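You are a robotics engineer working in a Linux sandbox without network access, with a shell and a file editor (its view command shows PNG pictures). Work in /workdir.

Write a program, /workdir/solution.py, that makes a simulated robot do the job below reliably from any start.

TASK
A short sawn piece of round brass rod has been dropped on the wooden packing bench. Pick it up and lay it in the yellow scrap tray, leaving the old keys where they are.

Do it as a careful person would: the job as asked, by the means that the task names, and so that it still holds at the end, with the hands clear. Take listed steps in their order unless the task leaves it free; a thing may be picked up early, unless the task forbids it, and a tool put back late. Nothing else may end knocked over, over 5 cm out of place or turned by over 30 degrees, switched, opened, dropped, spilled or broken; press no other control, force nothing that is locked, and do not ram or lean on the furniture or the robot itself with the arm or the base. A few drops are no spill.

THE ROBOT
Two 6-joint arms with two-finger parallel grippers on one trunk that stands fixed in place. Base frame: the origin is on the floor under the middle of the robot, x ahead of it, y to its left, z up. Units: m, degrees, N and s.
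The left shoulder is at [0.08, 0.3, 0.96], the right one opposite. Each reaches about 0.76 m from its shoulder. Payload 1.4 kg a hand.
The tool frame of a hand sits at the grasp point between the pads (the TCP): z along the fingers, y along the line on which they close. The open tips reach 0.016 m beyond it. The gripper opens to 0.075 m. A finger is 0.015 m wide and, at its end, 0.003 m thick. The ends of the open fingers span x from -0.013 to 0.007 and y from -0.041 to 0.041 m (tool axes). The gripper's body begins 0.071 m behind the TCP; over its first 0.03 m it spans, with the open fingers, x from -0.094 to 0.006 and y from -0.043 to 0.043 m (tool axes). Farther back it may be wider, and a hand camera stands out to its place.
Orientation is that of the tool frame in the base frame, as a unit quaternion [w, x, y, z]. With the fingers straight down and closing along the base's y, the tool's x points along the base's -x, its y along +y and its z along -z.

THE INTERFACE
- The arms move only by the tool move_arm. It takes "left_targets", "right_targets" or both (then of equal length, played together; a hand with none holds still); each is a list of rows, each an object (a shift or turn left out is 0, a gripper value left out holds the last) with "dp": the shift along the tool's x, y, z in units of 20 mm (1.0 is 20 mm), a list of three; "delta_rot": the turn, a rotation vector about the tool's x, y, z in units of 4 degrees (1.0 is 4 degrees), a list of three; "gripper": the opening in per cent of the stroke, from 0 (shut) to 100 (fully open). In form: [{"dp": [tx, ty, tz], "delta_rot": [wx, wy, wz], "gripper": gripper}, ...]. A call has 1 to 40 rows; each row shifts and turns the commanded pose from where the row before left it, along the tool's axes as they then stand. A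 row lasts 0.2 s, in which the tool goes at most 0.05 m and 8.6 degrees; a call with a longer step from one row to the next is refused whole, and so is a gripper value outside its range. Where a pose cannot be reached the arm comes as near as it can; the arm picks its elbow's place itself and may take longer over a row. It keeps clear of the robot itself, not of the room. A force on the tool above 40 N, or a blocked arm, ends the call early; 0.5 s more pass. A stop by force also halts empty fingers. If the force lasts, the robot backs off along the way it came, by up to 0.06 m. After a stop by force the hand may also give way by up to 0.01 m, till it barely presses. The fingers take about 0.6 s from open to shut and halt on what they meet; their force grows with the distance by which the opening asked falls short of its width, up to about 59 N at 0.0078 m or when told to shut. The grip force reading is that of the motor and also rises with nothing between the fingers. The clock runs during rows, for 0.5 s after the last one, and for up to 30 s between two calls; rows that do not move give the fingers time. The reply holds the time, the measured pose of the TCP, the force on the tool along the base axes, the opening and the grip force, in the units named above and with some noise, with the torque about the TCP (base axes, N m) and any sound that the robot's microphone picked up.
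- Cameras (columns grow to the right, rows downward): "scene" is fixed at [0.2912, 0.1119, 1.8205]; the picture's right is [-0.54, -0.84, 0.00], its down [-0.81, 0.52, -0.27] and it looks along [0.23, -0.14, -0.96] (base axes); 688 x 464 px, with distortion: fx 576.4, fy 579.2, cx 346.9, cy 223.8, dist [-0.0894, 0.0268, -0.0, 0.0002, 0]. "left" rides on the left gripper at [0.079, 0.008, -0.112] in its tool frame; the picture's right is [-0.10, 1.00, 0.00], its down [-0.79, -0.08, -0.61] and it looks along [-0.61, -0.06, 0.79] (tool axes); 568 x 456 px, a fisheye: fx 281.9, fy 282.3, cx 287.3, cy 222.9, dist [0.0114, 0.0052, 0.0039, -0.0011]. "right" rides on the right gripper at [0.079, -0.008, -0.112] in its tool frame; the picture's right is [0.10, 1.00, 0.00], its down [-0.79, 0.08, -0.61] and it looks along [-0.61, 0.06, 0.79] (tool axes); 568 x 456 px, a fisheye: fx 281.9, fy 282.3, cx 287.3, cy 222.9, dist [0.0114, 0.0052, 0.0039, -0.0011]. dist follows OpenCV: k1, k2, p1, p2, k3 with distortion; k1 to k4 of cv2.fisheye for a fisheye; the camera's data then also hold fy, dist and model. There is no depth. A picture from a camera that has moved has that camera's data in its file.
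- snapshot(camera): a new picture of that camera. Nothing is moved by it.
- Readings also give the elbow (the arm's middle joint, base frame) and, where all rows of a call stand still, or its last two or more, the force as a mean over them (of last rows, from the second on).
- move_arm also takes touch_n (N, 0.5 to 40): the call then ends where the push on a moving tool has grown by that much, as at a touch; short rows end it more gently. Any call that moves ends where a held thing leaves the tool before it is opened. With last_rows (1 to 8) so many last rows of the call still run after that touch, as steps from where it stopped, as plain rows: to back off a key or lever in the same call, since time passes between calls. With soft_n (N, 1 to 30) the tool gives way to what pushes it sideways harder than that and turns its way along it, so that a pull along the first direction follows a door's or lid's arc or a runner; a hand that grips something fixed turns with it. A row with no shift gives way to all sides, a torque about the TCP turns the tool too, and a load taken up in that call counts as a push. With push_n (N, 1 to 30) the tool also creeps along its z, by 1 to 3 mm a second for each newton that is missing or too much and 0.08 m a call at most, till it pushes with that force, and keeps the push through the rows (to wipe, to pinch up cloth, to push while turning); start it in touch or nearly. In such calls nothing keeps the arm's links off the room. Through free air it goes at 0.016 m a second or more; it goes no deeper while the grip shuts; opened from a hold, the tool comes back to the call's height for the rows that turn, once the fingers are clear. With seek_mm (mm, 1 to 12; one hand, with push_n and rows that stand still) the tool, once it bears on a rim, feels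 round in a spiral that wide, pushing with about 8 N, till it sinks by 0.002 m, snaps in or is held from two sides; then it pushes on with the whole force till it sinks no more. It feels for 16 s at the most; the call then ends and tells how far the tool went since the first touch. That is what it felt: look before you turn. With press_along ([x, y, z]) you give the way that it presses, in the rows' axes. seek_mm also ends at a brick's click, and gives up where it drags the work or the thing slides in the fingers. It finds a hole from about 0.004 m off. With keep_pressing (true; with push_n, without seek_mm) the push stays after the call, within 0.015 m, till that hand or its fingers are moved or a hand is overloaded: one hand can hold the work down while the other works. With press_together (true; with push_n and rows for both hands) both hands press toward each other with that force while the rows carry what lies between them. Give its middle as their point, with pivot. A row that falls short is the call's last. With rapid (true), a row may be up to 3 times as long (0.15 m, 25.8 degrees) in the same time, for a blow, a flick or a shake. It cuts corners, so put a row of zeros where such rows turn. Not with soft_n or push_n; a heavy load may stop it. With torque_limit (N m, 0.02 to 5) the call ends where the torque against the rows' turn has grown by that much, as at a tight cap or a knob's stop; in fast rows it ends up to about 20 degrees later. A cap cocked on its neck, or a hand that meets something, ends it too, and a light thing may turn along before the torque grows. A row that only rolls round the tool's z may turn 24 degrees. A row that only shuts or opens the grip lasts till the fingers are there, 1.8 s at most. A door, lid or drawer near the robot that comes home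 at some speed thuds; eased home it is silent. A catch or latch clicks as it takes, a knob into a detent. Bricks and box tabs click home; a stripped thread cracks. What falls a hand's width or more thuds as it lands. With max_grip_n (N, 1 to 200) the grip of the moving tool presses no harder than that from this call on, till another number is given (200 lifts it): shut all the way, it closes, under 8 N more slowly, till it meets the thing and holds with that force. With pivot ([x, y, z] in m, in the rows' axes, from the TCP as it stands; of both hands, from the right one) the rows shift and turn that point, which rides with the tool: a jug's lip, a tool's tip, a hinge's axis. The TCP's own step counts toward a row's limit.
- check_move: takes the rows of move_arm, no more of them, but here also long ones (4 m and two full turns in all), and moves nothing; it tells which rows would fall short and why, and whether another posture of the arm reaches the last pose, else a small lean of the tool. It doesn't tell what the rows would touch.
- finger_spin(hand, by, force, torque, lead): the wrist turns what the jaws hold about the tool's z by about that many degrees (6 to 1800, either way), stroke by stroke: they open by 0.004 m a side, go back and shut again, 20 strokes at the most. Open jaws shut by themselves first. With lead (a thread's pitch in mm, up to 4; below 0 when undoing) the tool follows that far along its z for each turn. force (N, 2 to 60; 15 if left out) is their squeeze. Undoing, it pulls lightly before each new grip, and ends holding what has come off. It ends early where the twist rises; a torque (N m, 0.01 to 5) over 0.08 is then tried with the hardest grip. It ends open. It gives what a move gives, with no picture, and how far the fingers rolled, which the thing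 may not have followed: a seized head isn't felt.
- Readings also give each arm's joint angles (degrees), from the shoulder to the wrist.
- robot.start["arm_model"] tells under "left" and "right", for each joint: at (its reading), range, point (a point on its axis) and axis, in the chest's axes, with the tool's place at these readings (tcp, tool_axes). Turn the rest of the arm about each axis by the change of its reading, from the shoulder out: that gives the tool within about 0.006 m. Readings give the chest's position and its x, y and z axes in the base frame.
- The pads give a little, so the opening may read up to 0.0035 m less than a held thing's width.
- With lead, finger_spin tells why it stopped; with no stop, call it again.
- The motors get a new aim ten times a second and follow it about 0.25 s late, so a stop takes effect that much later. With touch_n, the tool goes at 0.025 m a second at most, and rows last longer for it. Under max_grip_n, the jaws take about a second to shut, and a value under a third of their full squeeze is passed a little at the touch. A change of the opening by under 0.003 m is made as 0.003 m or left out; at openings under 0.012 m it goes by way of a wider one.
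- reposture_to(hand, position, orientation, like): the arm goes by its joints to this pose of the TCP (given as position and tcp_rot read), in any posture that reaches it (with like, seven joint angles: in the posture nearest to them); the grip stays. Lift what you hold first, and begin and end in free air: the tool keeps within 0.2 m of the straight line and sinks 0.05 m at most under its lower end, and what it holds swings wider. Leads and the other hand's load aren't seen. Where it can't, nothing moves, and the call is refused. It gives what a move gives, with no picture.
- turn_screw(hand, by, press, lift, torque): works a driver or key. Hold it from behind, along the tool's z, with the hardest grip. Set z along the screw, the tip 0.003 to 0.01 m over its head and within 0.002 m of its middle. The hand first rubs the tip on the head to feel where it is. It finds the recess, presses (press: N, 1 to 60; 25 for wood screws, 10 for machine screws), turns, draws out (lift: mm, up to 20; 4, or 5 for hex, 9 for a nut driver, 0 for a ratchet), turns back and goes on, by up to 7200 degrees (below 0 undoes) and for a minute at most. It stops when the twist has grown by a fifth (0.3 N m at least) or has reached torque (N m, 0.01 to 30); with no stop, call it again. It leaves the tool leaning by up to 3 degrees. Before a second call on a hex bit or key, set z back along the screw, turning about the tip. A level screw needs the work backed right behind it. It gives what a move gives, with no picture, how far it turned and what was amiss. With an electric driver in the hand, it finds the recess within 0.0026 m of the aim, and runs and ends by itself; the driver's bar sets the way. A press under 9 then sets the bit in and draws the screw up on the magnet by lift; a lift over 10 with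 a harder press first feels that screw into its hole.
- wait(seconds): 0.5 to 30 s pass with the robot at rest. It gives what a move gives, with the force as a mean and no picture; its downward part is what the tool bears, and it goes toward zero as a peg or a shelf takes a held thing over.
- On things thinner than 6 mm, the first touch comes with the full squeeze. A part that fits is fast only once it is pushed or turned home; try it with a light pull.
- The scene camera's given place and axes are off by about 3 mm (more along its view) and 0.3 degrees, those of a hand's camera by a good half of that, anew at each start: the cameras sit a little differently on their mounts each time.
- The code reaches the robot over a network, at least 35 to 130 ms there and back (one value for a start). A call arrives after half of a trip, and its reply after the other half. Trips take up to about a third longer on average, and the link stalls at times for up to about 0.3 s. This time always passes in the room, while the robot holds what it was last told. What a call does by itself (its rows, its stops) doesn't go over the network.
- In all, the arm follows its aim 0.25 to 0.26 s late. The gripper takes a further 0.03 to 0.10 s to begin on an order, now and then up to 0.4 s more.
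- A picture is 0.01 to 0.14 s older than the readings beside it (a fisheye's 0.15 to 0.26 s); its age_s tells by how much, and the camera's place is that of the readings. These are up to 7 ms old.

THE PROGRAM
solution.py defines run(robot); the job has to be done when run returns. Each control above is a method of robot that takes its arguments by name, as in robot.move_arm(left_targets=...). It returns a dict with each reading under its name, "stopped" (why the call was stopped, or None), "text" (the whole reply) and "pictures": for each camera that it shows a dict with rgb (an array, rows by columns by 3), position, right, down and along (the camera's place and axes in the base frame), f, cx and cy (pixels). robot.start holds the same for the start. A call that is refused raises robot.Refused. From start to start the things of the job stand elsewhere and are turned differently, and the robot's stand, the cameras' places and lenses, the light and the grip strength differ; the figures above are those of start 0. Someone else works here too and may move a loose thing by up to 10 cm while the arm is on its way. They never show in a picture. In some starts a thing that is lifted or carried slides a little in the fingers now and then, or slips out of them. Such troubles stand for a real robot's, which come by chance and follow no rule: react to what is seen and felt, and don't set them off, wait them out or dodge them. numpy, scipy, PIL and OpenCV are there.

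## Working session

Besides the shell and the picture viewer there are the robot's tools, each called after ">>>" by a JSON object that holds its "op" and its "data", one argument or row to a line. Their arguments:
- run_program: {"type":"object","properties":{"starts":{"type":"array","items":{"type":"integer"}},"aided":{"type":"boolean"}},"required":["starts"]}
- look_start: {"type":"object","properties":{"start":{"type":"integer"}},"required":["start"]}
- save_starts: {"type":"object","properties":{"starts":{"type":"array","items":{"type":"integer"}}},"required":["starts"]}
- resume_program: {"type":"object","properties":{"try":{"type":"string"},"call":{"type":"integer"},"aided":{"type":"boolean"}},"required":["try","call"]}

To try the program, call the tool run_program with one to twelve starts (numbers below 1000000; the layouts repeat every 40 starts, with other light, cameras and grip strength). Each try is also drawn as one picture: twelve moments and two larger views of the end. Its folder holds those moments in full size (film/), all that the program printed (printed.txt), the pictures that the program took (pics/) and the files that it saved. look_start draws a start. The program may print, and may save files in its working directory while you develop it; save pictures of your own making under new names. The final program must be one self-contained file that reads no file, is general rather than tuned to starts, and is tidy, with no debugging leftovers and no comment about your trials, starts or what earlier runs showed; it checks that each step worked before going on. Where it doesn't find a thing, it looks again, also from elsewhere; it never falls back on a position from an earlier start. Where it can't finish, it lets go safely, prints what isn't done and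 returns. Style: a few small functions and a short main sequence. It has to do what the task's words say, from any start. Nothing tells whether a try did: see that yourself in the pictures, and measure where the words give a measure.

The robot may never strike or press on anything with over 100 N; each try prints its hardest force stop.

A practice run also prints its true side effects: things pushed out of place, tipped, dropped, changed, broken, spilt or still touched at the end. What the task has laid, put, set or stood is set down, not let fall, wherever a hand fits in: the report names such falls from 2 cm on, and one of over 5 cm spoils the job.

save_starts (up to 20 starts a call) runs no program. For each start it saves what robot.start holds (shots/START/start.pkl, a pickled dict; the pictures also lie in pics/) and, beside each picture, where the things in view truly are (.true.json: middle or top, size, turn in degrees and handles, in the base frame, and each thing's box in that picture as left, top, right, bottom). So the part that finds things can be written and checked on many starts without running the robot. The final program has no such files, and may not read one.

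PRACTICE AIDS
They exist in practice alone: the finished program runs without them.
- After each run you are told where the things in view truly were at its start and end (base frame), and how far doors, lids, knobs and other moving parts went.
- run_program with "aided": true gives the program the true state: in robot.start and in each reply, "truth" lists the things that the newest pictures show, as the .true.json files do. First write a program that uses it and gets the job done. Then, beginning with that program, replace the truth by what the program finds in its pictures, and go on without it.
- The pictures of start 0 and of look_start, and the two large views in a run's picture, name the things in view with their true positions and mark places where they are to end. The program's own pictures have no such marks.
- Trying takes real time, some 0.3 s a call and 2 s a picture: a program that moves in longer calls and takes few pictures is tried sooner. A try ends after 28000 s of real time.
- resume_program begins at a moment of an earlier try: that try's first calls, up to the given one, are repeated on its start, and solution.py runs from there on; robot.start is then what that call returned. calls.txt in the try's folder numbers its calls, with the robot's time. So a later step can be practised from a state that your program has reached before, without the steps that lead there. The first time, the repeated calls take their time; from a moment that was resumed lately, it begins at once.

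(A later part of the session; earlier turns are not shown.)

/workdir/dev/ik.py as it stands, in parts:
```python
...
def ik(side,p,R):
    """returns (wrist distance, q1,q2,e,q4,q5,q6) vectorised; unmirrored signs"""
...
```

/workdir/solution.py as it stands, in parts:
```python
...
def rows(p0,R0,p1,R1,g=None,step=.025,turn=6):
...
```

View /workdir/pics/a.png

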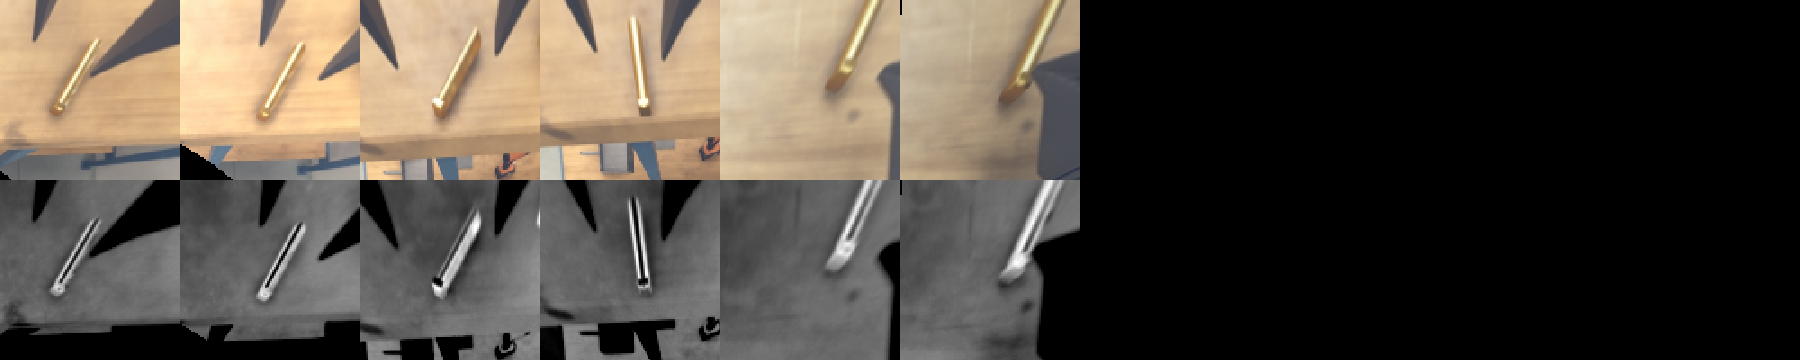

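```bash
cd /workdir && cat > dev/main.py <<'E'
"""Pick the brass rod off the bench and lay it in the yellow scrap tray.

Each round looks at the bench and does one thing: it carries the rod to the tray, or to
a clear spot where the other arm can take over, or draws it nearer if it is out of reach.

A pose is [x, y, z, heading, tilt, lean] in m and degrees. The fingers close across the
heading; tilt swings their tips toward the heading, lean swings them to its left.
"""
from collections import namedtuple

import cv2
import numpy as np
from scipy.spatial.transform import Rotation

BENCH = 0.88                    # height of the bench top
ROD_LENGTH, ROD_RADIUS = 0.08, 0.006
TRAY_SIZE, TRAY_RIM = np.array([0.15, 0.11]), 0.03
STROKE = 0.075                  # the gripper's full opening
STRAIGHT_ARM = 0.516            # shoulder to wrist
UP = np.array([0, 0, 1.0, 0, 0, 0])
FINGERS_DOWN = np.diag([-1.0, 1.0, -1.0])
CELL = 0.002                    # pictures are laid flat on a grid of this pitch
GRID = np.stack(np.meshgrid(np.arange(0.15, 0.95, CELL), np.arange(-0.8, 0.8, CELL), indexing="ij"), -1)

Thing = namedtuple("Thing", "xy heading")
Scene = namedtuple("Scene", "rod tray room")
Grip = namedtuple("Grip", "cost hand pose offset opening")


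class Setback(Exception):
    """A step did not work; the next round begins with a new look."""


# ---------------------------------------------------------------- geometry

def direction(degrees):
    return np.stack([np.cos(np.radians(degrees)), np.sin(np.radians(degrees))], -1)


def bearing(vector):
    return np.degrees(np.arctan2(vector[..., 1], vector[..., 0]))


def length(vector):
    return np.linalg.norm(vector, axis=-1)


def line_angle(degrees):
    """The same line's angle within -90 to 90 degrees."""
    return (degrees + 90) % 180 - 90


def beyond_outline(tray, xy):
    """How far points lie outside the tray's wall; below 0 inside it."""
    local = (xy - tray.xy) @ direction(tray.heading + np.array([0, 90])).T
    over = abs(local) - TRAY_SIZE / 2
    return np.maximum(over[..., 0], over[..., 1])


def orientation(pose):
    angles = pose[..., [3, 5, 4]] * [1, 1, -1]
    return Rotation.from_euler("ZXY", angles, degrees=True).as_matrix() @ FINGERS_DOWN


def combinations(*values):
    return [column.ravel() for column in np.meshgrid(*values, indexing="ij")]


# ---------------------------------------------------------------- seeing

def top_view(picture, height):
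    """The picture laid flat at a height over the bench; NaN where it shows nothing."""
    points = np.dstack([GRID, np.full(GRID.shape[:2], BENCH + height)]) - picture["position"]
    x, y, z = (points @ picture[axis] for axis in ("right", "down", "along"))
    k, off_axis = picture["dist"], np.hypot(x, y) + 1e-9
    if picture["model"] == "fisheye":
        angle = np.arctan2(off_axis, z)
        radius = angle * np.polyval([k[3], k[2], k[1], k[0], 1], angle ** 2)
    else:
        slope = off_axis / z
        radius = slope * np.polyval([k[4], k[1], k[0], 1], slope ** 2)
    column = picture["cx"] + picture["f"] * radius * x / off_axis
    row = picture["cy"] + picture["fy"] * radius * y / off_axis
    rgb = cv2.GaussianBlur(np.float32(picture["rgb"]), (0, 0), 0.7)
    return cv2.remap(rgb, np.float32(column), np.float32(row), cv2.INTER_LINEAR, borderValue=(np.nan,) * 3)


def yellowness(picture, height, focus=None):
    """Map of how much yellower than the bench's wood each place is, whatever the light."""
    red, green, blue = np.log(top_view(picture, height) + 8).transpose(2, 0, 1)
    if focus is None:
        sample = (abs(length(GRID) - 0.7) < 0.15) & (abs(bearing(GRID)) < 50)
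    else:
        sample = length(GRID - focus) < 0.1
    low, high = np.nanpercentile((red - blue)[sample], [45, 75])
    wood = sample & (red - blue >= low) & (red - blue <= high)
    return green - blue - np.median((green - blue)[wood])


def shifted(image, offset):
    """A map's value at every place plus an offset."""
    return np.roll(image, tuple(-np.round(offset / CELL).astype(int)), (0, 1))


def find_bar(contrast, allowed, span=ROD_LENGTH, headings=range(0, 180, 5)):
    """The rod-wide ridge that stands out over the whole span (a key is too short), or None."""
    levelled = np.clip(np.nan_to_num(contrast), -0.02, 0.15)
    without_glints = cv2.morphologyEx(levelled, cv2.MORPH_CLOSE, np.ones((3, 3)))
    smooth = cv2.GaussianBlur(without_glints, (0, 0), 1)
    best, best_score = None, 0.045
    for heading in headings:
        along, aside = direction(heading), 0.013 * direction(heading + 90)
        ridge = smooth - np.maximum(shifted(smooth, aside), shifted(smooth, -aside))
        piece = sum(shifted(ridge, step * along) for step in (-0.003, 0, 0.003)) / 3
        pieces = [shifted(piece, step * span * along) for step in np.linspace(-0.41, 0.41, 5)]
        score = np.min(pieces, 0) * allowed
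        if score.max() > best_score:
            peak = GRID.reshape(-1, 2)[score.argmax()]
            crest = (score > 0.7 * score.max()) & (length(GRID - peak) < span / 2)
            best, best_score = Thing(GRID[crest].mean(0), heading), score.max()
    return best


def find_tray(picture, last=None):
    """The yellow patch with the tray's outline. Given its last place, a hand may hide most of it."""
    yellow = yellowness(picture, TRAY_RIM / 2)
    evidence = np.float32(yellow > 0.22) - np.float32(abs(yellow) < 0.08)
    spill = np.float32((yellow > 0.22) | np.isnan(yellow))
    window = GRID[:121, :121] - GRID[60, 60]
    best, best_score = None, 0.72 if last is None else -0.1
    for heading in range(0, 180, 3):
        outside = beyond_outline(Thing(0, heading), window)
        inside, around = np.float32(outside < 0.002), np.float32(abs(outside - 0.016) < 0.01)
        score = (cv2.filter2D(evidence, -1, inside) - 2 * cv2.filter2D(spill, -1, around)) / inside.sum()
        if last is not None:
            shift = length(GRID - last.xy)
            score = score - 0.002 * abs(line_angle(heading - last.heading)) - 1.5 * shift - (shift > 0.15)
        if score.max() > best_score:
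            best, best_score = Thing(GRID.reshape(-1, 2)[score.argmax()], heading), score.max()
    find_tray.score = best_score
    return best


def find_rod(picture, tray):
    """The rod is yellower than the bench, and less yellow than the tray's floor."""
    yellow = yellowness(picture, ROD_RADIUS)
    patches = cv2.morphologyEx(np.uint8(yellow > 0.2), cv2.MORPH_OPEN, np.ones((15, 15)))
    outside = beyond_outline(tray, GRID)
    on_bench = find_bar(yellow, (cv2.dilate(patches, np.ones((5, 5))) == 0) & (outside > 0.004))
    return on_bench or find_bar(np.nanmedian(yellow[outside < -0.01]) - yellow, outside < -0.01)


def bare_room(picture):
    """Map of the distance to the nearest thing that is not bare bench."""
    yellow = cv2.medianBlur(np.nan_to_num(yellowness(picture, 0), nan=-1), 5)
    return cv2.distanceTransform(np.uint8((yellow > -0.15) & (yellow < 0.1)), cv2.DIST_L2, 3) * CELL


# ---------------------------------------------------------------- planning

def stretch(shoulder, pose):
    """The distance from shoulder to wrist, and whether the wrist's joints are within their ranges."""
    axes = orientation(pose)
    x, y, z = axes[..., 0], axes[..., 1], axes[..., 2]
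    joint = pose[..., :3] - 0.1663 * z - 0.044 * x - [*shoulder, 0.96]
    outward = joint[..., :2] / length(joint[..., :2])[..., None]
    pitch = np.arctan2(-z[..., 2], (z[..., :2] * outward).sum(-1))
    yaw_axis = np.concatenate([outward * np.sin(pitch)[..., None], np.cos(pitch)[..., None]], -1)
    roll = np.degrees(np.arctan2((y * yaw_axis).sum(-1), -(x * yaw_axis).sum(-1)))
    distance = np.hypot(length(joint[..., :2]) - 0.02 - 0.074 * np.cos(pitch), joint[..., 2] + 0.074 * np.sin(pitch))
    return distance, (abs(roll) < 110) & (np.degrees(pitch) < 105) & (distance > 0.3)


def touching(xy, heading, tilt, lean):
    """Poses with the fingertips on the bench and the axis of a rod at xy between them."""
    pose = np.column_stack([xy, 0 * heading, heading, tilt, lean])
    axes = orientation(pose)
    height = abs(axes[:, 2]) @ [0.007, 0.0085, 0.016]
    pose[:, :3] += axes[:, :, 2] * ((height - ROD_RADIUS) / axes[:, 2, 2])[:, None]
    pose[:, 2] += BENCH + ROD_RADIUS
    return pose


def hand_points(pose, opening):
    """Points on the underside of the fingers (first), the gripper's body and the camera."""
    fingers = [(0.007, side * (opening / 2 + 0.003 + 0.025 * k), 0.016 - 0.072 * k)
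               for k in np.linspace(0, 1, 7) for side in (-1, 1)]
    body = [(x, y, -0.071) for x in (-0.094, 0.006) for y in (-0.043, 0.043)]
    camera = [(x, y, z) for x, z in ((0.091, -0.103), (0.104, -0.119)) for y in (-0.02, 0.02)]
    points = np.array(fingers + [(0, 0, 0.016)] + body + camera)
    return pose[:, None, :3] + points @ orientation(pose).transpose(0, 2, 1)


def over(value, allowance, scale):
    """A cost that grows once a value passes its allowance."""
    return (np.maximum(value - allowance, 0) / scale) ** 2


def pose_cost(hand, pose, opening, tray, limit=STRAIGHT_ARM - 0.008):
    """The cost of stretching the arm and of bringing the hand near the bench or the tray's wall."""
    distance, allowed = stretch(hand.shoulder, pose)
    points = hand_points(pose, opening)
    height = points[..., 2] - BENCH
    wall_gap = np.hypot(beyond_outline(tray, points[..., :2]), np.maximum(height - TRAY_RIM, 0)).min(1)
    bench_gap = height[:, -8:].min(1)
    cost = over(distance, 0.49, 0.012) + over(-wall_gap, -0.025, 0.008) + over(-bench_gap, -0.04, 0.012)
    return np.where(allowed & (distance < limit) & (wall_gap > 0.004) & (bench_gap > 0.008), cost, np.inf)


def tray_goals(tray):
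    """Rows of x, y, heading and cost: ways for the rod to lie in the tray, best far from its walls."""
    along, across, turn = combinations(np.arange(-3, 4) * 0.01, np.arange(-2, 3) * 0.01, np.arange(-90, 90, 10))
    xy = tray.xy + np.column_stack([along, across]) @ direction(tray.heading + np.array([0, 90]))
    half = ROD_LENGTH / 2 * direction(tray.heading + turn)
    gap = -np.maximum(beyond_outline(tray, xy + half), beyond_outline(tray, xy - half))
    return np.column_stack([xy, tray.heading + turn, over(-gap, -0.037, 0.009)])[gap > 0.014]


def bench_goals(scene, taker):
    """The same for clear spots on the bench, best where the taker can pick the rod up with ease."""
    spots, room = GRID[::10, ::10].reshape(-1, 2), scene.room[::10, ::10].ravel()
    index, skew = combinations(np.flatnonzero(room > 0.05), np.arange(-45, 46, 15))
    xy = spots[index]
    away = xy - taker.shoulder
    cost = (5 + over(length(away), 0.54, 0.04) + over(-length(away), -0.45, 0.03) + (skew / 30) ** 2
            + over(-room[index], -0.08, 0.02) + over(length(xy - scene.rod.xy), 0, 0.4))
    return np.column_stack([xy, bearing(away) + skew, cost])[cost.argsort()[:400]]


def plan_laying(hand, tilt, offset, goals, tray):
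    """Cost and pose of the best way to lay a rod down whose middle lies an offset ahead of the fingers."""
    index, lean = combinations(np.arange(len(goals)), np.arange(-45, 46, 15))
    xy, heading, cost = goals[index, :2], goals[index, 2], goals[index, 3]
    outward = bearing(xy - hand.shoulder)
    heading = outward + line_angle(heading - outward)
    pose = touching(xy - offset * direction(heading), heading, tilt + 0 * lean, lean)
    cost = cost + (lean / 35) ** 2 + pose_cost(hand, pose, 0.02, tray)
    return cost.min(), pose[cost.argmin()]


def plan_grip(hand, tilt, offset, scene):
    """The best grip with this tilt and offset. The rod may lie askew: the closing fingers turn it."""
    rod = scene.rod
    turn, lean = combinations(np.arange(-90, 91, 5), np.arange(-30, 31, 5))
    heading = bearing(rod.xy - hand.shoulder) + turn
    skew = line_angle(heading - rod.heading)
    # A leaning hand sweeps the bench with its lower finger only, so the rod has to lie on that side.
    aside = 0.025 * np.sin(np.radians(lean))[:, None] * direction(heading + 90)
    pose = touching(rod.xy - offset * direction(heading - skew) + aside, heading, tilt + 0 * lean, lean)
    grips = []
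    for opening, penalty in ((0.07, 0), (0.045, 2), (0.03, 4)):
        cost = penalty + (lean / 14) ** 2 + (skew * 0.07 / opening / 25) ** 2 + (offset / 0.015) ** 2
        cost = np.where(abs(skew) < 43, cost, np.inf) + pose_cost(hand, pose, opening, scene.tray)
        grips.append(Grip(cost.min(), hand, pose[cost.argmin()], offset, opening))
    return min(grips, key=lambda grip: grip.cost)


def all_goals(hands, scene):
    taker = min(hands, key=lambda hand: length(scene.tray.xy - hand.shoulder))
    in_tray, on_bench = tray_goals(scene.tray), bench_goals(scene, taker)
    on_bench[:, 3] += min(plan_laying(taker, tilt, 0.01, in_tray, scene.tray)[0] for tilt in (15, 30, 45))
    return np.vstack([in_tray, on_bench])


def choose_grip(hands, scene):
    """The grip that makes picking up and laying down easiest together, or None if the rod is too far."""
    goals = all_goals(hands, scene)
    grips = [plan_grip(hand, tilt, offset, scene)
             for hand in hands for tilt in (0, 10, 20, 30, 35, 40, 45) for offset in (0, 0.01, 0.02)]
    return min((grip for grip in grips if grip.cost < 12), default=None,
               key=lambda grip: grip.cost + plan_laying(grip.hand, grip.pose[4], grip.offset, goals, scene.tray)[0])
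E
cat > dev/t6.py <<'E'
import pickle,json,time,sys
from main import *
np.set_printoptions(precision=3,suppress=True,linewidth=200)
H=[type('H',(),dict(shoulder=np.array([.06,s]),name=n)) for s,n in((.3,'L'),(-.3,'R'))]
for i in range(40):
    d=pickle.load(open(f'shots/{i}/start.pkl','rb')); p=d['pictures']['scene']
    t=json.load(open(f'shots/{i}/pics/000_scene.true.json'))['things']
    r=[x for x in t if x['name']=='plug follower'][0]; y=[x for x in t if x['name']=='brass scrap tray' and 'centre' in x][0]
    t0=time.time(); tray=find_tray(p); rod=find_rod(p,tray); t1=time.time()
    e='rod None' if rod is None else 'rod %3.0f %3.0f %2.0f'%(*(rod.xy-r['centre'][:2])*1e3,line_angle(rod.heading-r['yaw']))
    e+=' tray %3.0f %3.0f %2.0f %.2f'%(*(tray.xy-y['centre'][:2])*1e3,line_angle(tray.heading-y['yaw']),find_tray.score)
    rod=rod or Thing(np.array(r['centre'][:2]),r['yaw']); out=''
    for k in range(3):
        sc=Scene(rod,tray,bare_room(p)); g=choose_grip(H,sc)
        if g is None: out+=' | RAKE'; break
        c,q=plan_laying(g.hand,g.pose[4],g.offset,all_goals(H,sc),tray)
        xy=q[:2]+g.offset*direction(q[3]); ins=beyond_outline(tray,xy)<0
        out+=' | %s %.1f a%d b%d g%d s%d w%d d%.3f > %s %.1f b%d'%(g.hand.name,g.cost,g.pose[4],g.pose[5],line_angle(g.pose[3]-rod.heading),g.offset*1e3,g.opening*1e3,stretch(g.hand.shoulder,g.pose)[0],'T' if ins else np.round(xy,2),c,q[5])
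        if ins:
            out+=' turn%d gap%d'%(line_angle(q[3]-tray.heading),-1e3*max(beyond_outline(tray,xy+s*.04*direction(q[3])) for s in(1,-1))); break
        rod=Thing(xy,q[3])
    print(i,e,out,'%.1f %.1f'%(t1-t0,time.time()-t1))
E
python3 dev/t6.py
```

```text
0 rod  -3  -1  0 tray  -3   1 -1 0.98  | L 11.2 a45 b30 g-2 s10 w70 d0.507 > T 3.4 b0 turn10 gap25 1.4 0.4
1 rod   1   3 -1 tray   1   1  0 0.97  | R 4.1 a35 b25 g-10 s10 w70 d0.496 > T 2.4 b-30 turn0 gap24 1.3 1.1
2 rod   2   0  0 tray   3  -2  1 0.93  | L 0.0 a30 b0 g0 s0 w70 d0.472 > T 1.9 b30 turn-10 gap25 1.4 0.8
3 rod   6  -1  2 tray   8  -5  2 0.95  | R 3.6 a40 b15 g34 s0 w70 d0.496 > T 1.4 b15 turn0 gap24 1.4 1.2
4 rod   9  -6 -1 tray   6   2  0 0.92  | L 0.0 a30 b0 g0 s0 w70 d0.419 > T 0.0 b0 turn10 gap29 1.4 0.8
5 rod  -3   9 -2 tray   0   7  0 0.99  | RAKE 1.4 0.3
6 rod   5  -4  1 tray   5  -4  1 0.98  | R 1.5 a40 b10 g20 s0 w70 d0.494 > T 0.1 b0 turn0 gap25 1.4 1.3
7 rod  -5   1 -1 tray  -2   0  0 0.92  | L 3.4 a45 b0 g2 s20 w70 d0.486 > T 5.0 b0 turn0 gap24 1.4 0.6
8 rod   1   5  0 tray   3   3  1 0.93  | L 3.3 a35 b0 g-38 s0 w70 d0.496 > T 2.4 b30 turn0 gap24 1.4 0.8
9 rod   4  -0  0 tray   7  -3  2 0.93  | L 6.7 a35 b30 g30 s0 w70 d0.499 > T 2.4 b-30 turn0 gap24 1.4 0.6
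10 rod   8   7  0 tray  10   2  0 0.94  | L 0.0 a30 b0 g1 s0 w70 d0.479 > [0.52 0.02] 6.3 b-15 | R 0.0 a30 b0 g0 s0 w70 d0.482 > T 0.0 b0 turn-10 gap29 1.4 2.1
11 rod   9   2 -3 tray   6   0 -2 0.95  | R 3.1 a40 b15 g31 s0 w70 d0.493 > T 0.1 b0 turn0 gap25 1.6 1.4
12 rod   5   5  0 tray   7   4 -1 0.94  | L 0.0 a35 b0 g-1 s0 w70 d0.491 > T 0.2 b15 turn-10 gap25 1.5 0.8
13 rod   2  -4 -1 tray   2  -7  1 0.94  | L 9.7 a45 b-25 g3 s20 w70 d0.503 > [0.54 0.02] 11.9 b0 | R 0.1 a40 b0 g0 s0 w70 d0.456 > T 0.8 b15 turn0 gap24 1.6 1.9
14 rod  -0   2 -4 tray   2   3  0 0.91  | L 0.0 a35 b0 g1 s0 w70 d0.481 > T 8.6 b45 turn0 gap23 1.6 0.9
15 rod   2   2 -1 tray   3   3 -1 0.91  | L 0.8 a35 b10 g12 s0 w70 d0.491 > T 9.2 b45 turn-10 gap21 1.6 0.9
16 rod   2   2 -1 tray   1   2  1 0.95  | R 0.2 a35 b5 g5 s0 w70 d0.488 > T 0.2 b15 turn-10 gap25 1.5 1.3
17 rod   0   6 -1 tray   2   6 -1 0.93  | L 4.5 a40 b20 g29 s0 w70 d0.498 > T 0.1 b0 turn0 gap25 1.5 0.6
18 rod   2  -0 -1 tray   1  -3  1 0.99  | L 2.1 a35 b-15 g-7 s10 w70 d0.498 > T 9.4 b45 turn-20 gap21 1.5 0.8
19 rod   4  -5 -2 tray   4  -8  1 0.97  | R 0.9 a40 b-5 g-10 s10 w70 d0.490 > T 2.7 b-15 turn10 gap24 1.5 1.4
20 rod   1   1  3 tray   1   1 -1 0.91  | L 0.3 a20 b0 g11 s0 w70 d0.466 > T 0.3 b15 turn10 gap31 1.5 1.2
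21 rod  -3   7  2 tray  -1   3  0 0.87  | L 0.0 a20 b0 g1 s0 w70 d0.491 > T 0.0 b0 turn20 gap33 1.6 0.9
22 rod   4   1 -1 tray   1   1  0 0.90  | R 0.9 a35 b-10 g-14 s0 w70 d0.493 > T 0.1 b0 turn-9 gap27 1.6 1.5
23 rod  -4 -11  1 tray  -3  -8  0 0.88  | L 1.6 a35 b15 g14 s0 w70 d0.493 > T 2.4 b30 turn0 gap24 1.7 1.0
24 rod  -7   4  3 tray  -4   5  1 0.85  | L 0.0 a35 b0 g-1 s0 w70 d0.474 > T 8.0 b-30 turn-10 gap26 1.8 1.0
25 rod   3  -2  1 tray   2  -4  0 0.91  | L 0.4 a35 b0 g-1 s10 w70 d0.487 > T 7.0 b30 turn30 gap23 1.8 0.8
26 rod  10   3 -2 tray   9   1 -2 0.95  | L 0.0 a10 b0 g0 s0 w70 d0.475 > [0.51 0.02] 6.8 b-15 | R 0.0 a35 b0 g0 s0 w70 d0.449 > T 0.1 b0 turn-10 gap27 1.6 2.4
27 rod   1   3  1 tray   2   1  1 0.95  | R 6.4 a40 b-25 g5 s10 w70 d0.506 > T 0.1 b0 turn-10 gap26 1.6 0.6
28 rod  -6   7 -3 tray  -7   7 -1 0.90  | L 0.6 a40 b0 g7 s10 w70 d0.493 > T 1.1 b15 turn0 gap24 1.5 0.8
29 rod   7   2  3 tray   7   1  0 0.93  | L 9.3 a40 b-30 g-16 s20 w70 d0.503 > [ 0.56 -0.  ] 8.2 b-15 | R 1.4 a35 b0 g-24 s0 w70 d0.489 > T 0.0 b0 turn0 gap27 1.5 1.8
30 rod   6   7  1 tray   4   4 -2 0.90  | L 5.1 a35 b-25 g5 s10 w70 d0.504 > T 3.1 b-30 turn0 gap24 1.5 0.6
31 rod   1  -5  0 tray   1  -5  1 0.94  | L 4.3 a35 b25 g24 s0 w70 d0.495 > [ 0.56 -0.  ] 7.8 b-15 | R 0.1 a35 b0 g-4 s0 w70 d0.480 > T 0.3 b-15 turn0 gap25 1.4 1.9
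32 rod   0  -5  1 tray  -2  -3  0 0.86  | L 0.0 a35 b0 g0 s0 w70 d0.394 > T 0.3 b-15 turn0 gap25 1.4 1.0
33 rod   2   4  1 tray   0   0 -1 0.96  | L 2.7 a35 b-20 g9 s10 w70 d0.493 > T 2.6 b-30 turn0 gap24 1.4 0.7
34 rod   1   2 -3 tray   3   3  2 0.94  | L 0.0 a35 b0 g2 s0 w70 d0.457 > T 0.0 b0 turn0 gap27 1.4 0.9
35 rod   3   1  0 tray   4  -2 -1 0.92  | R 2.9 a40 b15 g20 s10 w70 d0.496 > T 2.6 b15 turn10 gap25 1.4 1.1
36 rod   2   1  3 tray   5  -2  0 0.91  | L 0.9 a30 b-10 g-11 s0 w70 d0.495 > T 8.9 b45 turn0 gap22 1.4 0.9
37 rod   0   5  1 tray   1   3 -1 0.92  | L 2.2 a35 b-15 g-23 s0 w70 d0.495 > [ 0.52 -0.02] 15.1 b-15 | R 1.8 a35 b0 g0 s20 w70 d0.420 > T 7.6 b30 turn-40 gap21 1.5 2.2
38 rod   2   7  2 tray   5   5 -1 0.92  | R 3.8 a45 b0 g-4 s10 w70 d0.506 > T 1.8 b0 turn0 gap24 1.4 0.9
39 rod  -4  -1  0 tray  -3  -2 -1 0.96  | L 5.3 a40 b-25 g-27 s0 w70 d0.493 > [0.5  0.03] 6.2 b0 | R 0.0 a30 b0 g0 s0 w70 d0.477 > T 0.0 b0 turn-10 gap29 1.4 1.9
```

```bash
cd /workdir && cat >> dev/main.py <<'E'


def plan_drawing(hand, scene):
    """The best way to lay the shut fingers on the rod and draw it nearer: cost, pose and pull."""
    rod = scene.rod
    turn, tilt, lean, offset = combinations(np.arange(-110, 111, 5), [0, 10, 20, 30], np.arange(-66, 67, 3), [0, 0.015, 0.03, 0.04])
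    outward = bearing(rod.xy - hand.shoulder)
    along = direction(outward + line_angle(rod.heading - outward))
    pose = np.column_stack([rod.xy - offset[:, None] * along, 0 * turn, outward + turn, tilt, lean])
    axes = orientation(pose)
    pose[:, :2] += 0.012 * direction(outward)
    pose[:, 2] = BENCH + 2 * ROD_RADIUS + 0.003
    pose[:, :3] -= 0.016 * axes[:, :, 2]
    pull = np.clip(length(rod.xy - hand.shoulder) - 0.59, 0.05, 0.12) * np.array([*-direction(outward), 0, 0, 0, 0])
    cost = (pose_cost(hand, pose, 0, scene.tray, STRAIGHT_ARM - 0.002) + pose_cost(hand, pose + pull, 0, scene.tray)
            + (offset / 0.015) ** 2 + (tilt / 15) ** 2)
    return cost.min(), pose[cost.argmin()], pull


# ---------------------------------------------------------------- moving

class Hand:
    """One arm. It keeps track of the commanded pose, since rows are steps from that."""

    def __init__(self, robot, name):
        self.robot, self.name = robot, name
        self.shoulder = np.array([0.06, 0.3 if name == "left" else -0.3])
        self.reading = robot.start
        self.take_aim_from_reading()
        outward = bearing(self.pose[:2] - self.shoulder)
        self.rest = np.array([*self.shoulder + 0.26 * direction(outward), BENCH + 0.1, outward, 0, 0])

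    def read(self, what):
        return np.array(self.reading[f"{self.name}_{what}"])

    def take_aim_from_reading(self):
        position, axes = self.read("position"), Rotation.from_quat(np.roll(self.read("tcp_rot"), -1)).as_matrix()
        heading, lean, tilt = Rotation.from_matrix(axes @ FINGERS_DOWN).as_euler("ZXY", degrees=True)
        self.aim, self.pose = (position, axes), np.array([*position, heading, -tilt, lean])

    def row_to(self, pose):
        """The row that takes the aim to a pose, drawn in where the arm would come too near straight."""
        excess = max(stretch(self.shoulder, pose)[0] - self.reach, 0)
        position = pose[:3] - excess * np.append(direction(bearing(pose[:2] - self.shoulder)), 0)
        (last_position, last_axes), axes = self.aim, orientation(pose)
        self.aim, self.pose = (position, axes), pose
        return {"dp": (last_axes.T @ (position - last_position) / 0.02).tolist(),
                "delta_rot": (Rotation.from_matrix(last_axes.T @ axes).as_rotvec(degrees=True) / 4).tolist()}

    def send(self, rows):
        for first in range(0, len(rows), 40):
            self.reading = self.robot.move_arm(**{f"{self.name}_targets": rows[first:first + 40]})
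            if self.reading["stopped"]:
                self.take_aim_from_reading()
                raise Setback(f"the {self.name} arm was stopped: {self.reading['stopped']}")

    def move(self, *poses, step=0.025, opening=None, reach=STRAIGHT_ARM - 0.008):
        rows, self.reach = [], reach
        for pose in poses:
            way = abs(pose - self.pose)
            count = int(max(length(way[:3]) / step, way[3:].sum() / 7)) + 1
            rows += [self.row_to(between) for between in np.linspace(self.pose, pose, count + 1)[1:]]
        if opening is not None:
            rows[0]["gripper"] = 100 * opening / STROKE
        self.send(rows)

    def set_fingers(self, opening):
        """Open or shut gently. A leaning hand sinks or rises so that its lower finger stays level."""
        start = self.pose
        openings = np.linspace(self.read("gripper_width"), opening, 8).clip(0, STROKE)
        rises = (openings - openings[0]) / 2 * abs(self.aim[1][2, 1])
        self.send([dict(self.row_to(start + rise * UP), gripper=100 * width / STROKE)
                   for width, rise in zip(openings[1:], rises[1:])] + [{}] * 3)

    def press_down(self, pose, reach=STRAIGHT_ARM - 0.008):
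        """Sink at a pose until the hand stops following; the soft joints then press with a few newtons."""
        self.move(pose + 0.02 * UP, step=0.01, reach=reach)
        for _ in range(6):
            height = self.read("position")[2]
            self.move(pose + max(height - 0.024 - pose[2], -0.045) * UP, step=0.007, reach=reach)
            if height - self.read("position")[2] < 0.002:
                break

    def raised_to(self, height):
        return self.pose + (height - self.pose[2]) * UP

    def approach(self, pose, opening):
        """Travel above everything on the bench and come down to hover over a pose."""
        self.move(self.raised_to(self.rest[2]), pose + (self.rest[2] - pose[2]) * UP, pose + 0.05 * UP, opening=opening)

    def park(self):
        if not np.allclose(self.pose, self.rest):
            self.move(self.raised_to(self.rest[2]), self.rest)

    def check_hold(self):
        if not 0.007 < self.read("gripper_width") < 0.018:
            raise Setback(f"the rod is not in the {self.name} hand")

    def look(self, camera):
        return self.robot.snapshot(camera=camera)["pictures"][camera]


# ---------------------------------------------------------------- steps

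def has_moved(before, after):
    return length(after.xy - before.xy) > 0.012 or abs(line_angle(after.heading - before.heading)) > 12


def sideways_error(hand, rod):
    """How far to the side of its place the hand's camera sees the rod; None if it is not there.

    Only the bearing is used: the camera's tilt is too uncertain to judge distance by.
    """
    picture = hand.look(hand.name)
    eye = np.array(picture["position"][:2])
    distance, ahead = length(rod.xy - eye), bearing(rod.xy - eye)
    aside = (GRID - eye) @ direction(ahead + 90) * distance / length(GRID - eye)
    in_line = (abs(aside) < 0.035) & (abs((GRID - eye) @ direction(ahead) / distance - 1.25) < 0.7)
    seen = find_bar(yellowness(picture, ROD_RADIUS, rod.xy), in_line, 0.055, rod.heading + np.arange(-20, 21, 5))
    if seen:
        return np.array([*distance * np.sin(np.radians(bearing(seen.xy - eye) - ahead)) * direction(ahead + 90), 0, 0, 0, 0])


def line_up(hand, pose, opening, scene, confirmed):
    """Hover over a pose, make sure that nothing has moved meanwhile, and return the corrected pose."""
    hand.approach(pose, opening)
    if has_moved(scene.tray, find_tray(hand.look("scene"), scene.tray) or scene.tray):
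        raise Setback("the tray has moved")
    error = sideways_error(hand, scene.rod)
    print("   sideways", error, pose)
    if error is None and not confirmed:
        raise Setback("the rod is no longer where it was")
    return pose if error is None else pose + error


def draw_nearer(hands, scene, confirmed):
    (cost, pose, pull), hand = min(((plan_drawing(hand, scene), hand) for hand in hands), key=lambda plan: plan[0][0])
    print("   draw", hand.name, cost, pose, pull, stretch(hand.shoulder, pose))
    if cost == np.inf:
        raise Setback("the rod is out of reach")
    pose = line_up(hand, pose, 0, scene, confirmed)
    hand.press_down(pose, STRAIGHT_ARM - 0.002)
    hand.move(hand.pose + pull, step=0.008, reach=STRAIGHT_ARM - 0.002)


def pick_up(grip, scene, confirmed):
    """Grip and lift the rod; returns how much higher than planned the bench was felt."""
    hand = grip.hand
    pose = line_up(hand, grip.pose + grip.opening / 2 * abs(np.sin(np.radians(grip.pose[5]))) * UP, grip.opening, scene, confirmed)
    hand.move(pose + 0.045 * UP)
    hand.press_down(pose)
    hand.set_fingers(0)
    hand.check_hold()
    felt = hand.read("position")[2] - grip.pose[2]
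    hand.move(hand.raised_to(grip.pose[2] + felt + 0.055), step=0.012)
    hand.check_hold()
    return felt


def lay_down(hands, grip, scene, felt):
    """Carry the rod low, follow the tray if it has moved, and let go only in touch with the ground."""
    hand = grip.hand
    for _ in range(3):
        cost, pose = plan_laying(hand, grip.pose[4], grip.offset, all_goals(hands, scene), scene.tray)
        print("   lay", cost, pose, "felt", felt, "rod", pose[:2] + grip.offset * direction(pose[3]), scene.tray)
        pose = (pose if cost < np.inf else grip.pose) + felt * UP
        hand.move(pose + 0.052 * UP, step=0.02)
        hand.check_hold()
        tray = find_tray(hand.look("scene"), scene.tray) or scene.tray
        print("   tray", tray, find_tray.score)
        if not has_moved(scene.tray, tray):
            break
        scene = scene._replace(tray=tray)
    hand.press_down(pose)
    hand.set_fingers(0.028)
    hand.move(hand.raised_to(pose[2] + 0.05), step=0.012)


def survey(hands):
    for hand in hands:
        hand.park()
    picture = hands[0].look("scene")
    tray = find_tray(picture)
    rod = tray and find_rod(picture, tray)
    print("   survey", rod, tray)
    if not rod:
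        raise Setback("not found")
    return Scene(rod, tray, bare_room(picture))


def lies_in_tray(scene):
    ends = scene.rod.xy + np.outer([-0.5, 0.5], ROD_LENGTH * direction(scene.rod.heading))
    return beyond_outline(scene.tray, ends).max() < 0


def run(robot):
    hands = [Hand(robot, "left"), Hand(robot, "right")]
    last_rod = None
    for _ in range(6):
        try:
            scene = survey(hands)
            if lies_in_tray(scene):
                print("The rod lies in the yellow tray.")
                return
            confirmed, last_rod = last_rod and not has_moved(last_rod, scene.rod), scene.rod
            grip = choose_grip(hands, scene)
            if grip:
                print("   grip", grip.hand.name, grip)
                lay_down(hands, grip, scene, pick_up(grip, scene, confirmed))
            else:
                draw_nearer(hands, scene, confirmed)
        except Setback as setback:
            print(f"Looking again: {setback}.")
    print("Not done")
E
cat > dev/spy.py <<'E'


import pickle
np.set_printoptions(precision=4, suppress=True, linewidth=200)
class Spy:
    def __init__(s, robot):
        s.robot, s.start, s.Refused, s.log, s.last = robot, robot.start, robot.Refused, [], robot.start
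    def tr(s, r):
        o = ''
        for t in r.get('truth') or []:
            if t['name'] == 'plug follower': o += ' ROD %s y%s t%s' % (t['centre'], t['yaw'], t['tilt'])
            if t['name'] == 'brass scrap tray' and 'centre' in t: o += ' TRAY %s y%s' % (t['centre'][:2], t['yaw'])
        return o
    def move_arm(s, **k):
        import sys
        r = s.last = s.robot.move_arm(**k)
        f = sys._getframe(1); hand = f.f_locals['self']; h = hand.name
        who = f.f_back.f_back.f_code.co_name + '.' + f.f_back.f_code.co_name
        e = np.round((np.array(r[h + '_position']) - hand.aim[0]) * 1e3)
        print('%5.1f %s %-22s %s e%s F%s w%.4f %s%s' % (r['t'], h[0], who, r[h + '_position'], e, np.round(r[h + '_wrist_force']), r[h + '_gripper_width'], r['stopped'] or '', s.tr(r)))
        if r['stopped'] or 'sound' in r['text'].lower() or 'thud' in r['text']: print('      TEXT', r['text'][:300].replace('\n', ' / '), '...', r['text'][-200:].replace('\n', ' / '))
        return r
    def snapshot(s, camera):
        import sys
        r = s.robot.snapshot(camera=camera)
        f = sys._getframe(2)
        s.log.append((f.f_code.co_name, camera, r, s.last)); print('      snap', len(s.log) - 1, camera, s.tr(r))
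        return r
    def __getattr__(s, n): return getattr(s.robot, n)
_run = run
def run(robot):
    s = Spy(robot)
    try: _run(s)
    finally: pickle.dump(s.log, open('log.pkl', 'wb'))
E
cat dev/main.py dev/spy.py > solution.py
cat > dev/t7.py <<'E'
from main import *
import ik
for r in(.22,.26,.3):
  for z in(.885,.98):
    p=np.array([.06+r,.3,z,0,0,0]); print(r,z,np.round(ik.ik(1,p[:3],orientation(p)),2),stretch(np.array([.06,.3]),p))
import pickle
d=pickle.load(open('shots/0/start.pkl','rb')); print([j['range'] for j in d['arm_model']['left']['joints']] if 'joints' in d['arm_model']['left'] else d['arm_model']['left'])
E
python3 dev/t7.py
```

```text
0.22 0.885 [  0.29   0.     2.55 124.18  53.27   0.     0.  ] (np.float64(0.2947203589845805), np.False_)
0.22 0.98 [  0.36   0.    -1.78 106.36  75.43   0.     0.  ] (np.float64(0.3567801704130992), np.True_)
0.26 0.885 [  0.33   0.    10.9  114.73  54.37   0.     0.  ] (np.float64(0.3286032410065366), np.True_)
0.26 0.98 [ 0.39  0.    6.91 97.25 75.83  0.    0.  ] (np.float64(0.38524289740370304), np.True_)
0.3 0.885 [  0.36   0.    19.07 104.2   56.73   0.     0.  ] (np.float64(0.36373079330735797), np.True_)
0.3 0.98 [ 0.42  0.   15.79 86.55 77.66  0.    0.  ] (np.float64(0.4156105027546826), np.True_)
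{'at': [-0.29, 26.65, 0.0, 93.25, 59.94, 90.39, -0.23], 'range': [[-148.0, 173.0], [-88.0, 118.0], [0.0, 0.0], [2.0, 175.0], [-88.0, 88.0], [2.0, 178.0], [-118.0, 118.0]], 'point': [[0.06, 0.3, -0.0409], [0.08, 0.3001, 0.0], [0.08, 0.3001, 0.0], [0.1984, 0.3007, 0.236], [0.4407, 0.3019, 0.1658], [0.4804, 0.3022, 0.0919], [0.441, 0.3022, 0.0565]], 'axis': [[0.0, 0.0, -1.0], [-0.0051, 1.0, 0.0], [0.0, 0.0, 0.0], [-0.0051, 1.0, 0.0], [-0.0051, 1.0, 0.0], [1.0, 0.0051, 0.0028], [-0.0027, -0.0068, 1.0]], 'slides': [False, False, False, False, False, False, False], 'tcp': [0.3974, 0.303, -0.0746], 'tool_axes': [[-1.0, -0.0011, -0.0027], [-0.0011, 1.0, 0.0068], [0.0027, 0.0068, -1.0]]}
```

```bash
cd /workdir && sed -i 's/np.degrees(pitch) < 105/np.degrees(pitch) < 98/' dev/main.py && cat dev/main.py dev/spy.py > solution.py
```

```text
(no output)
```

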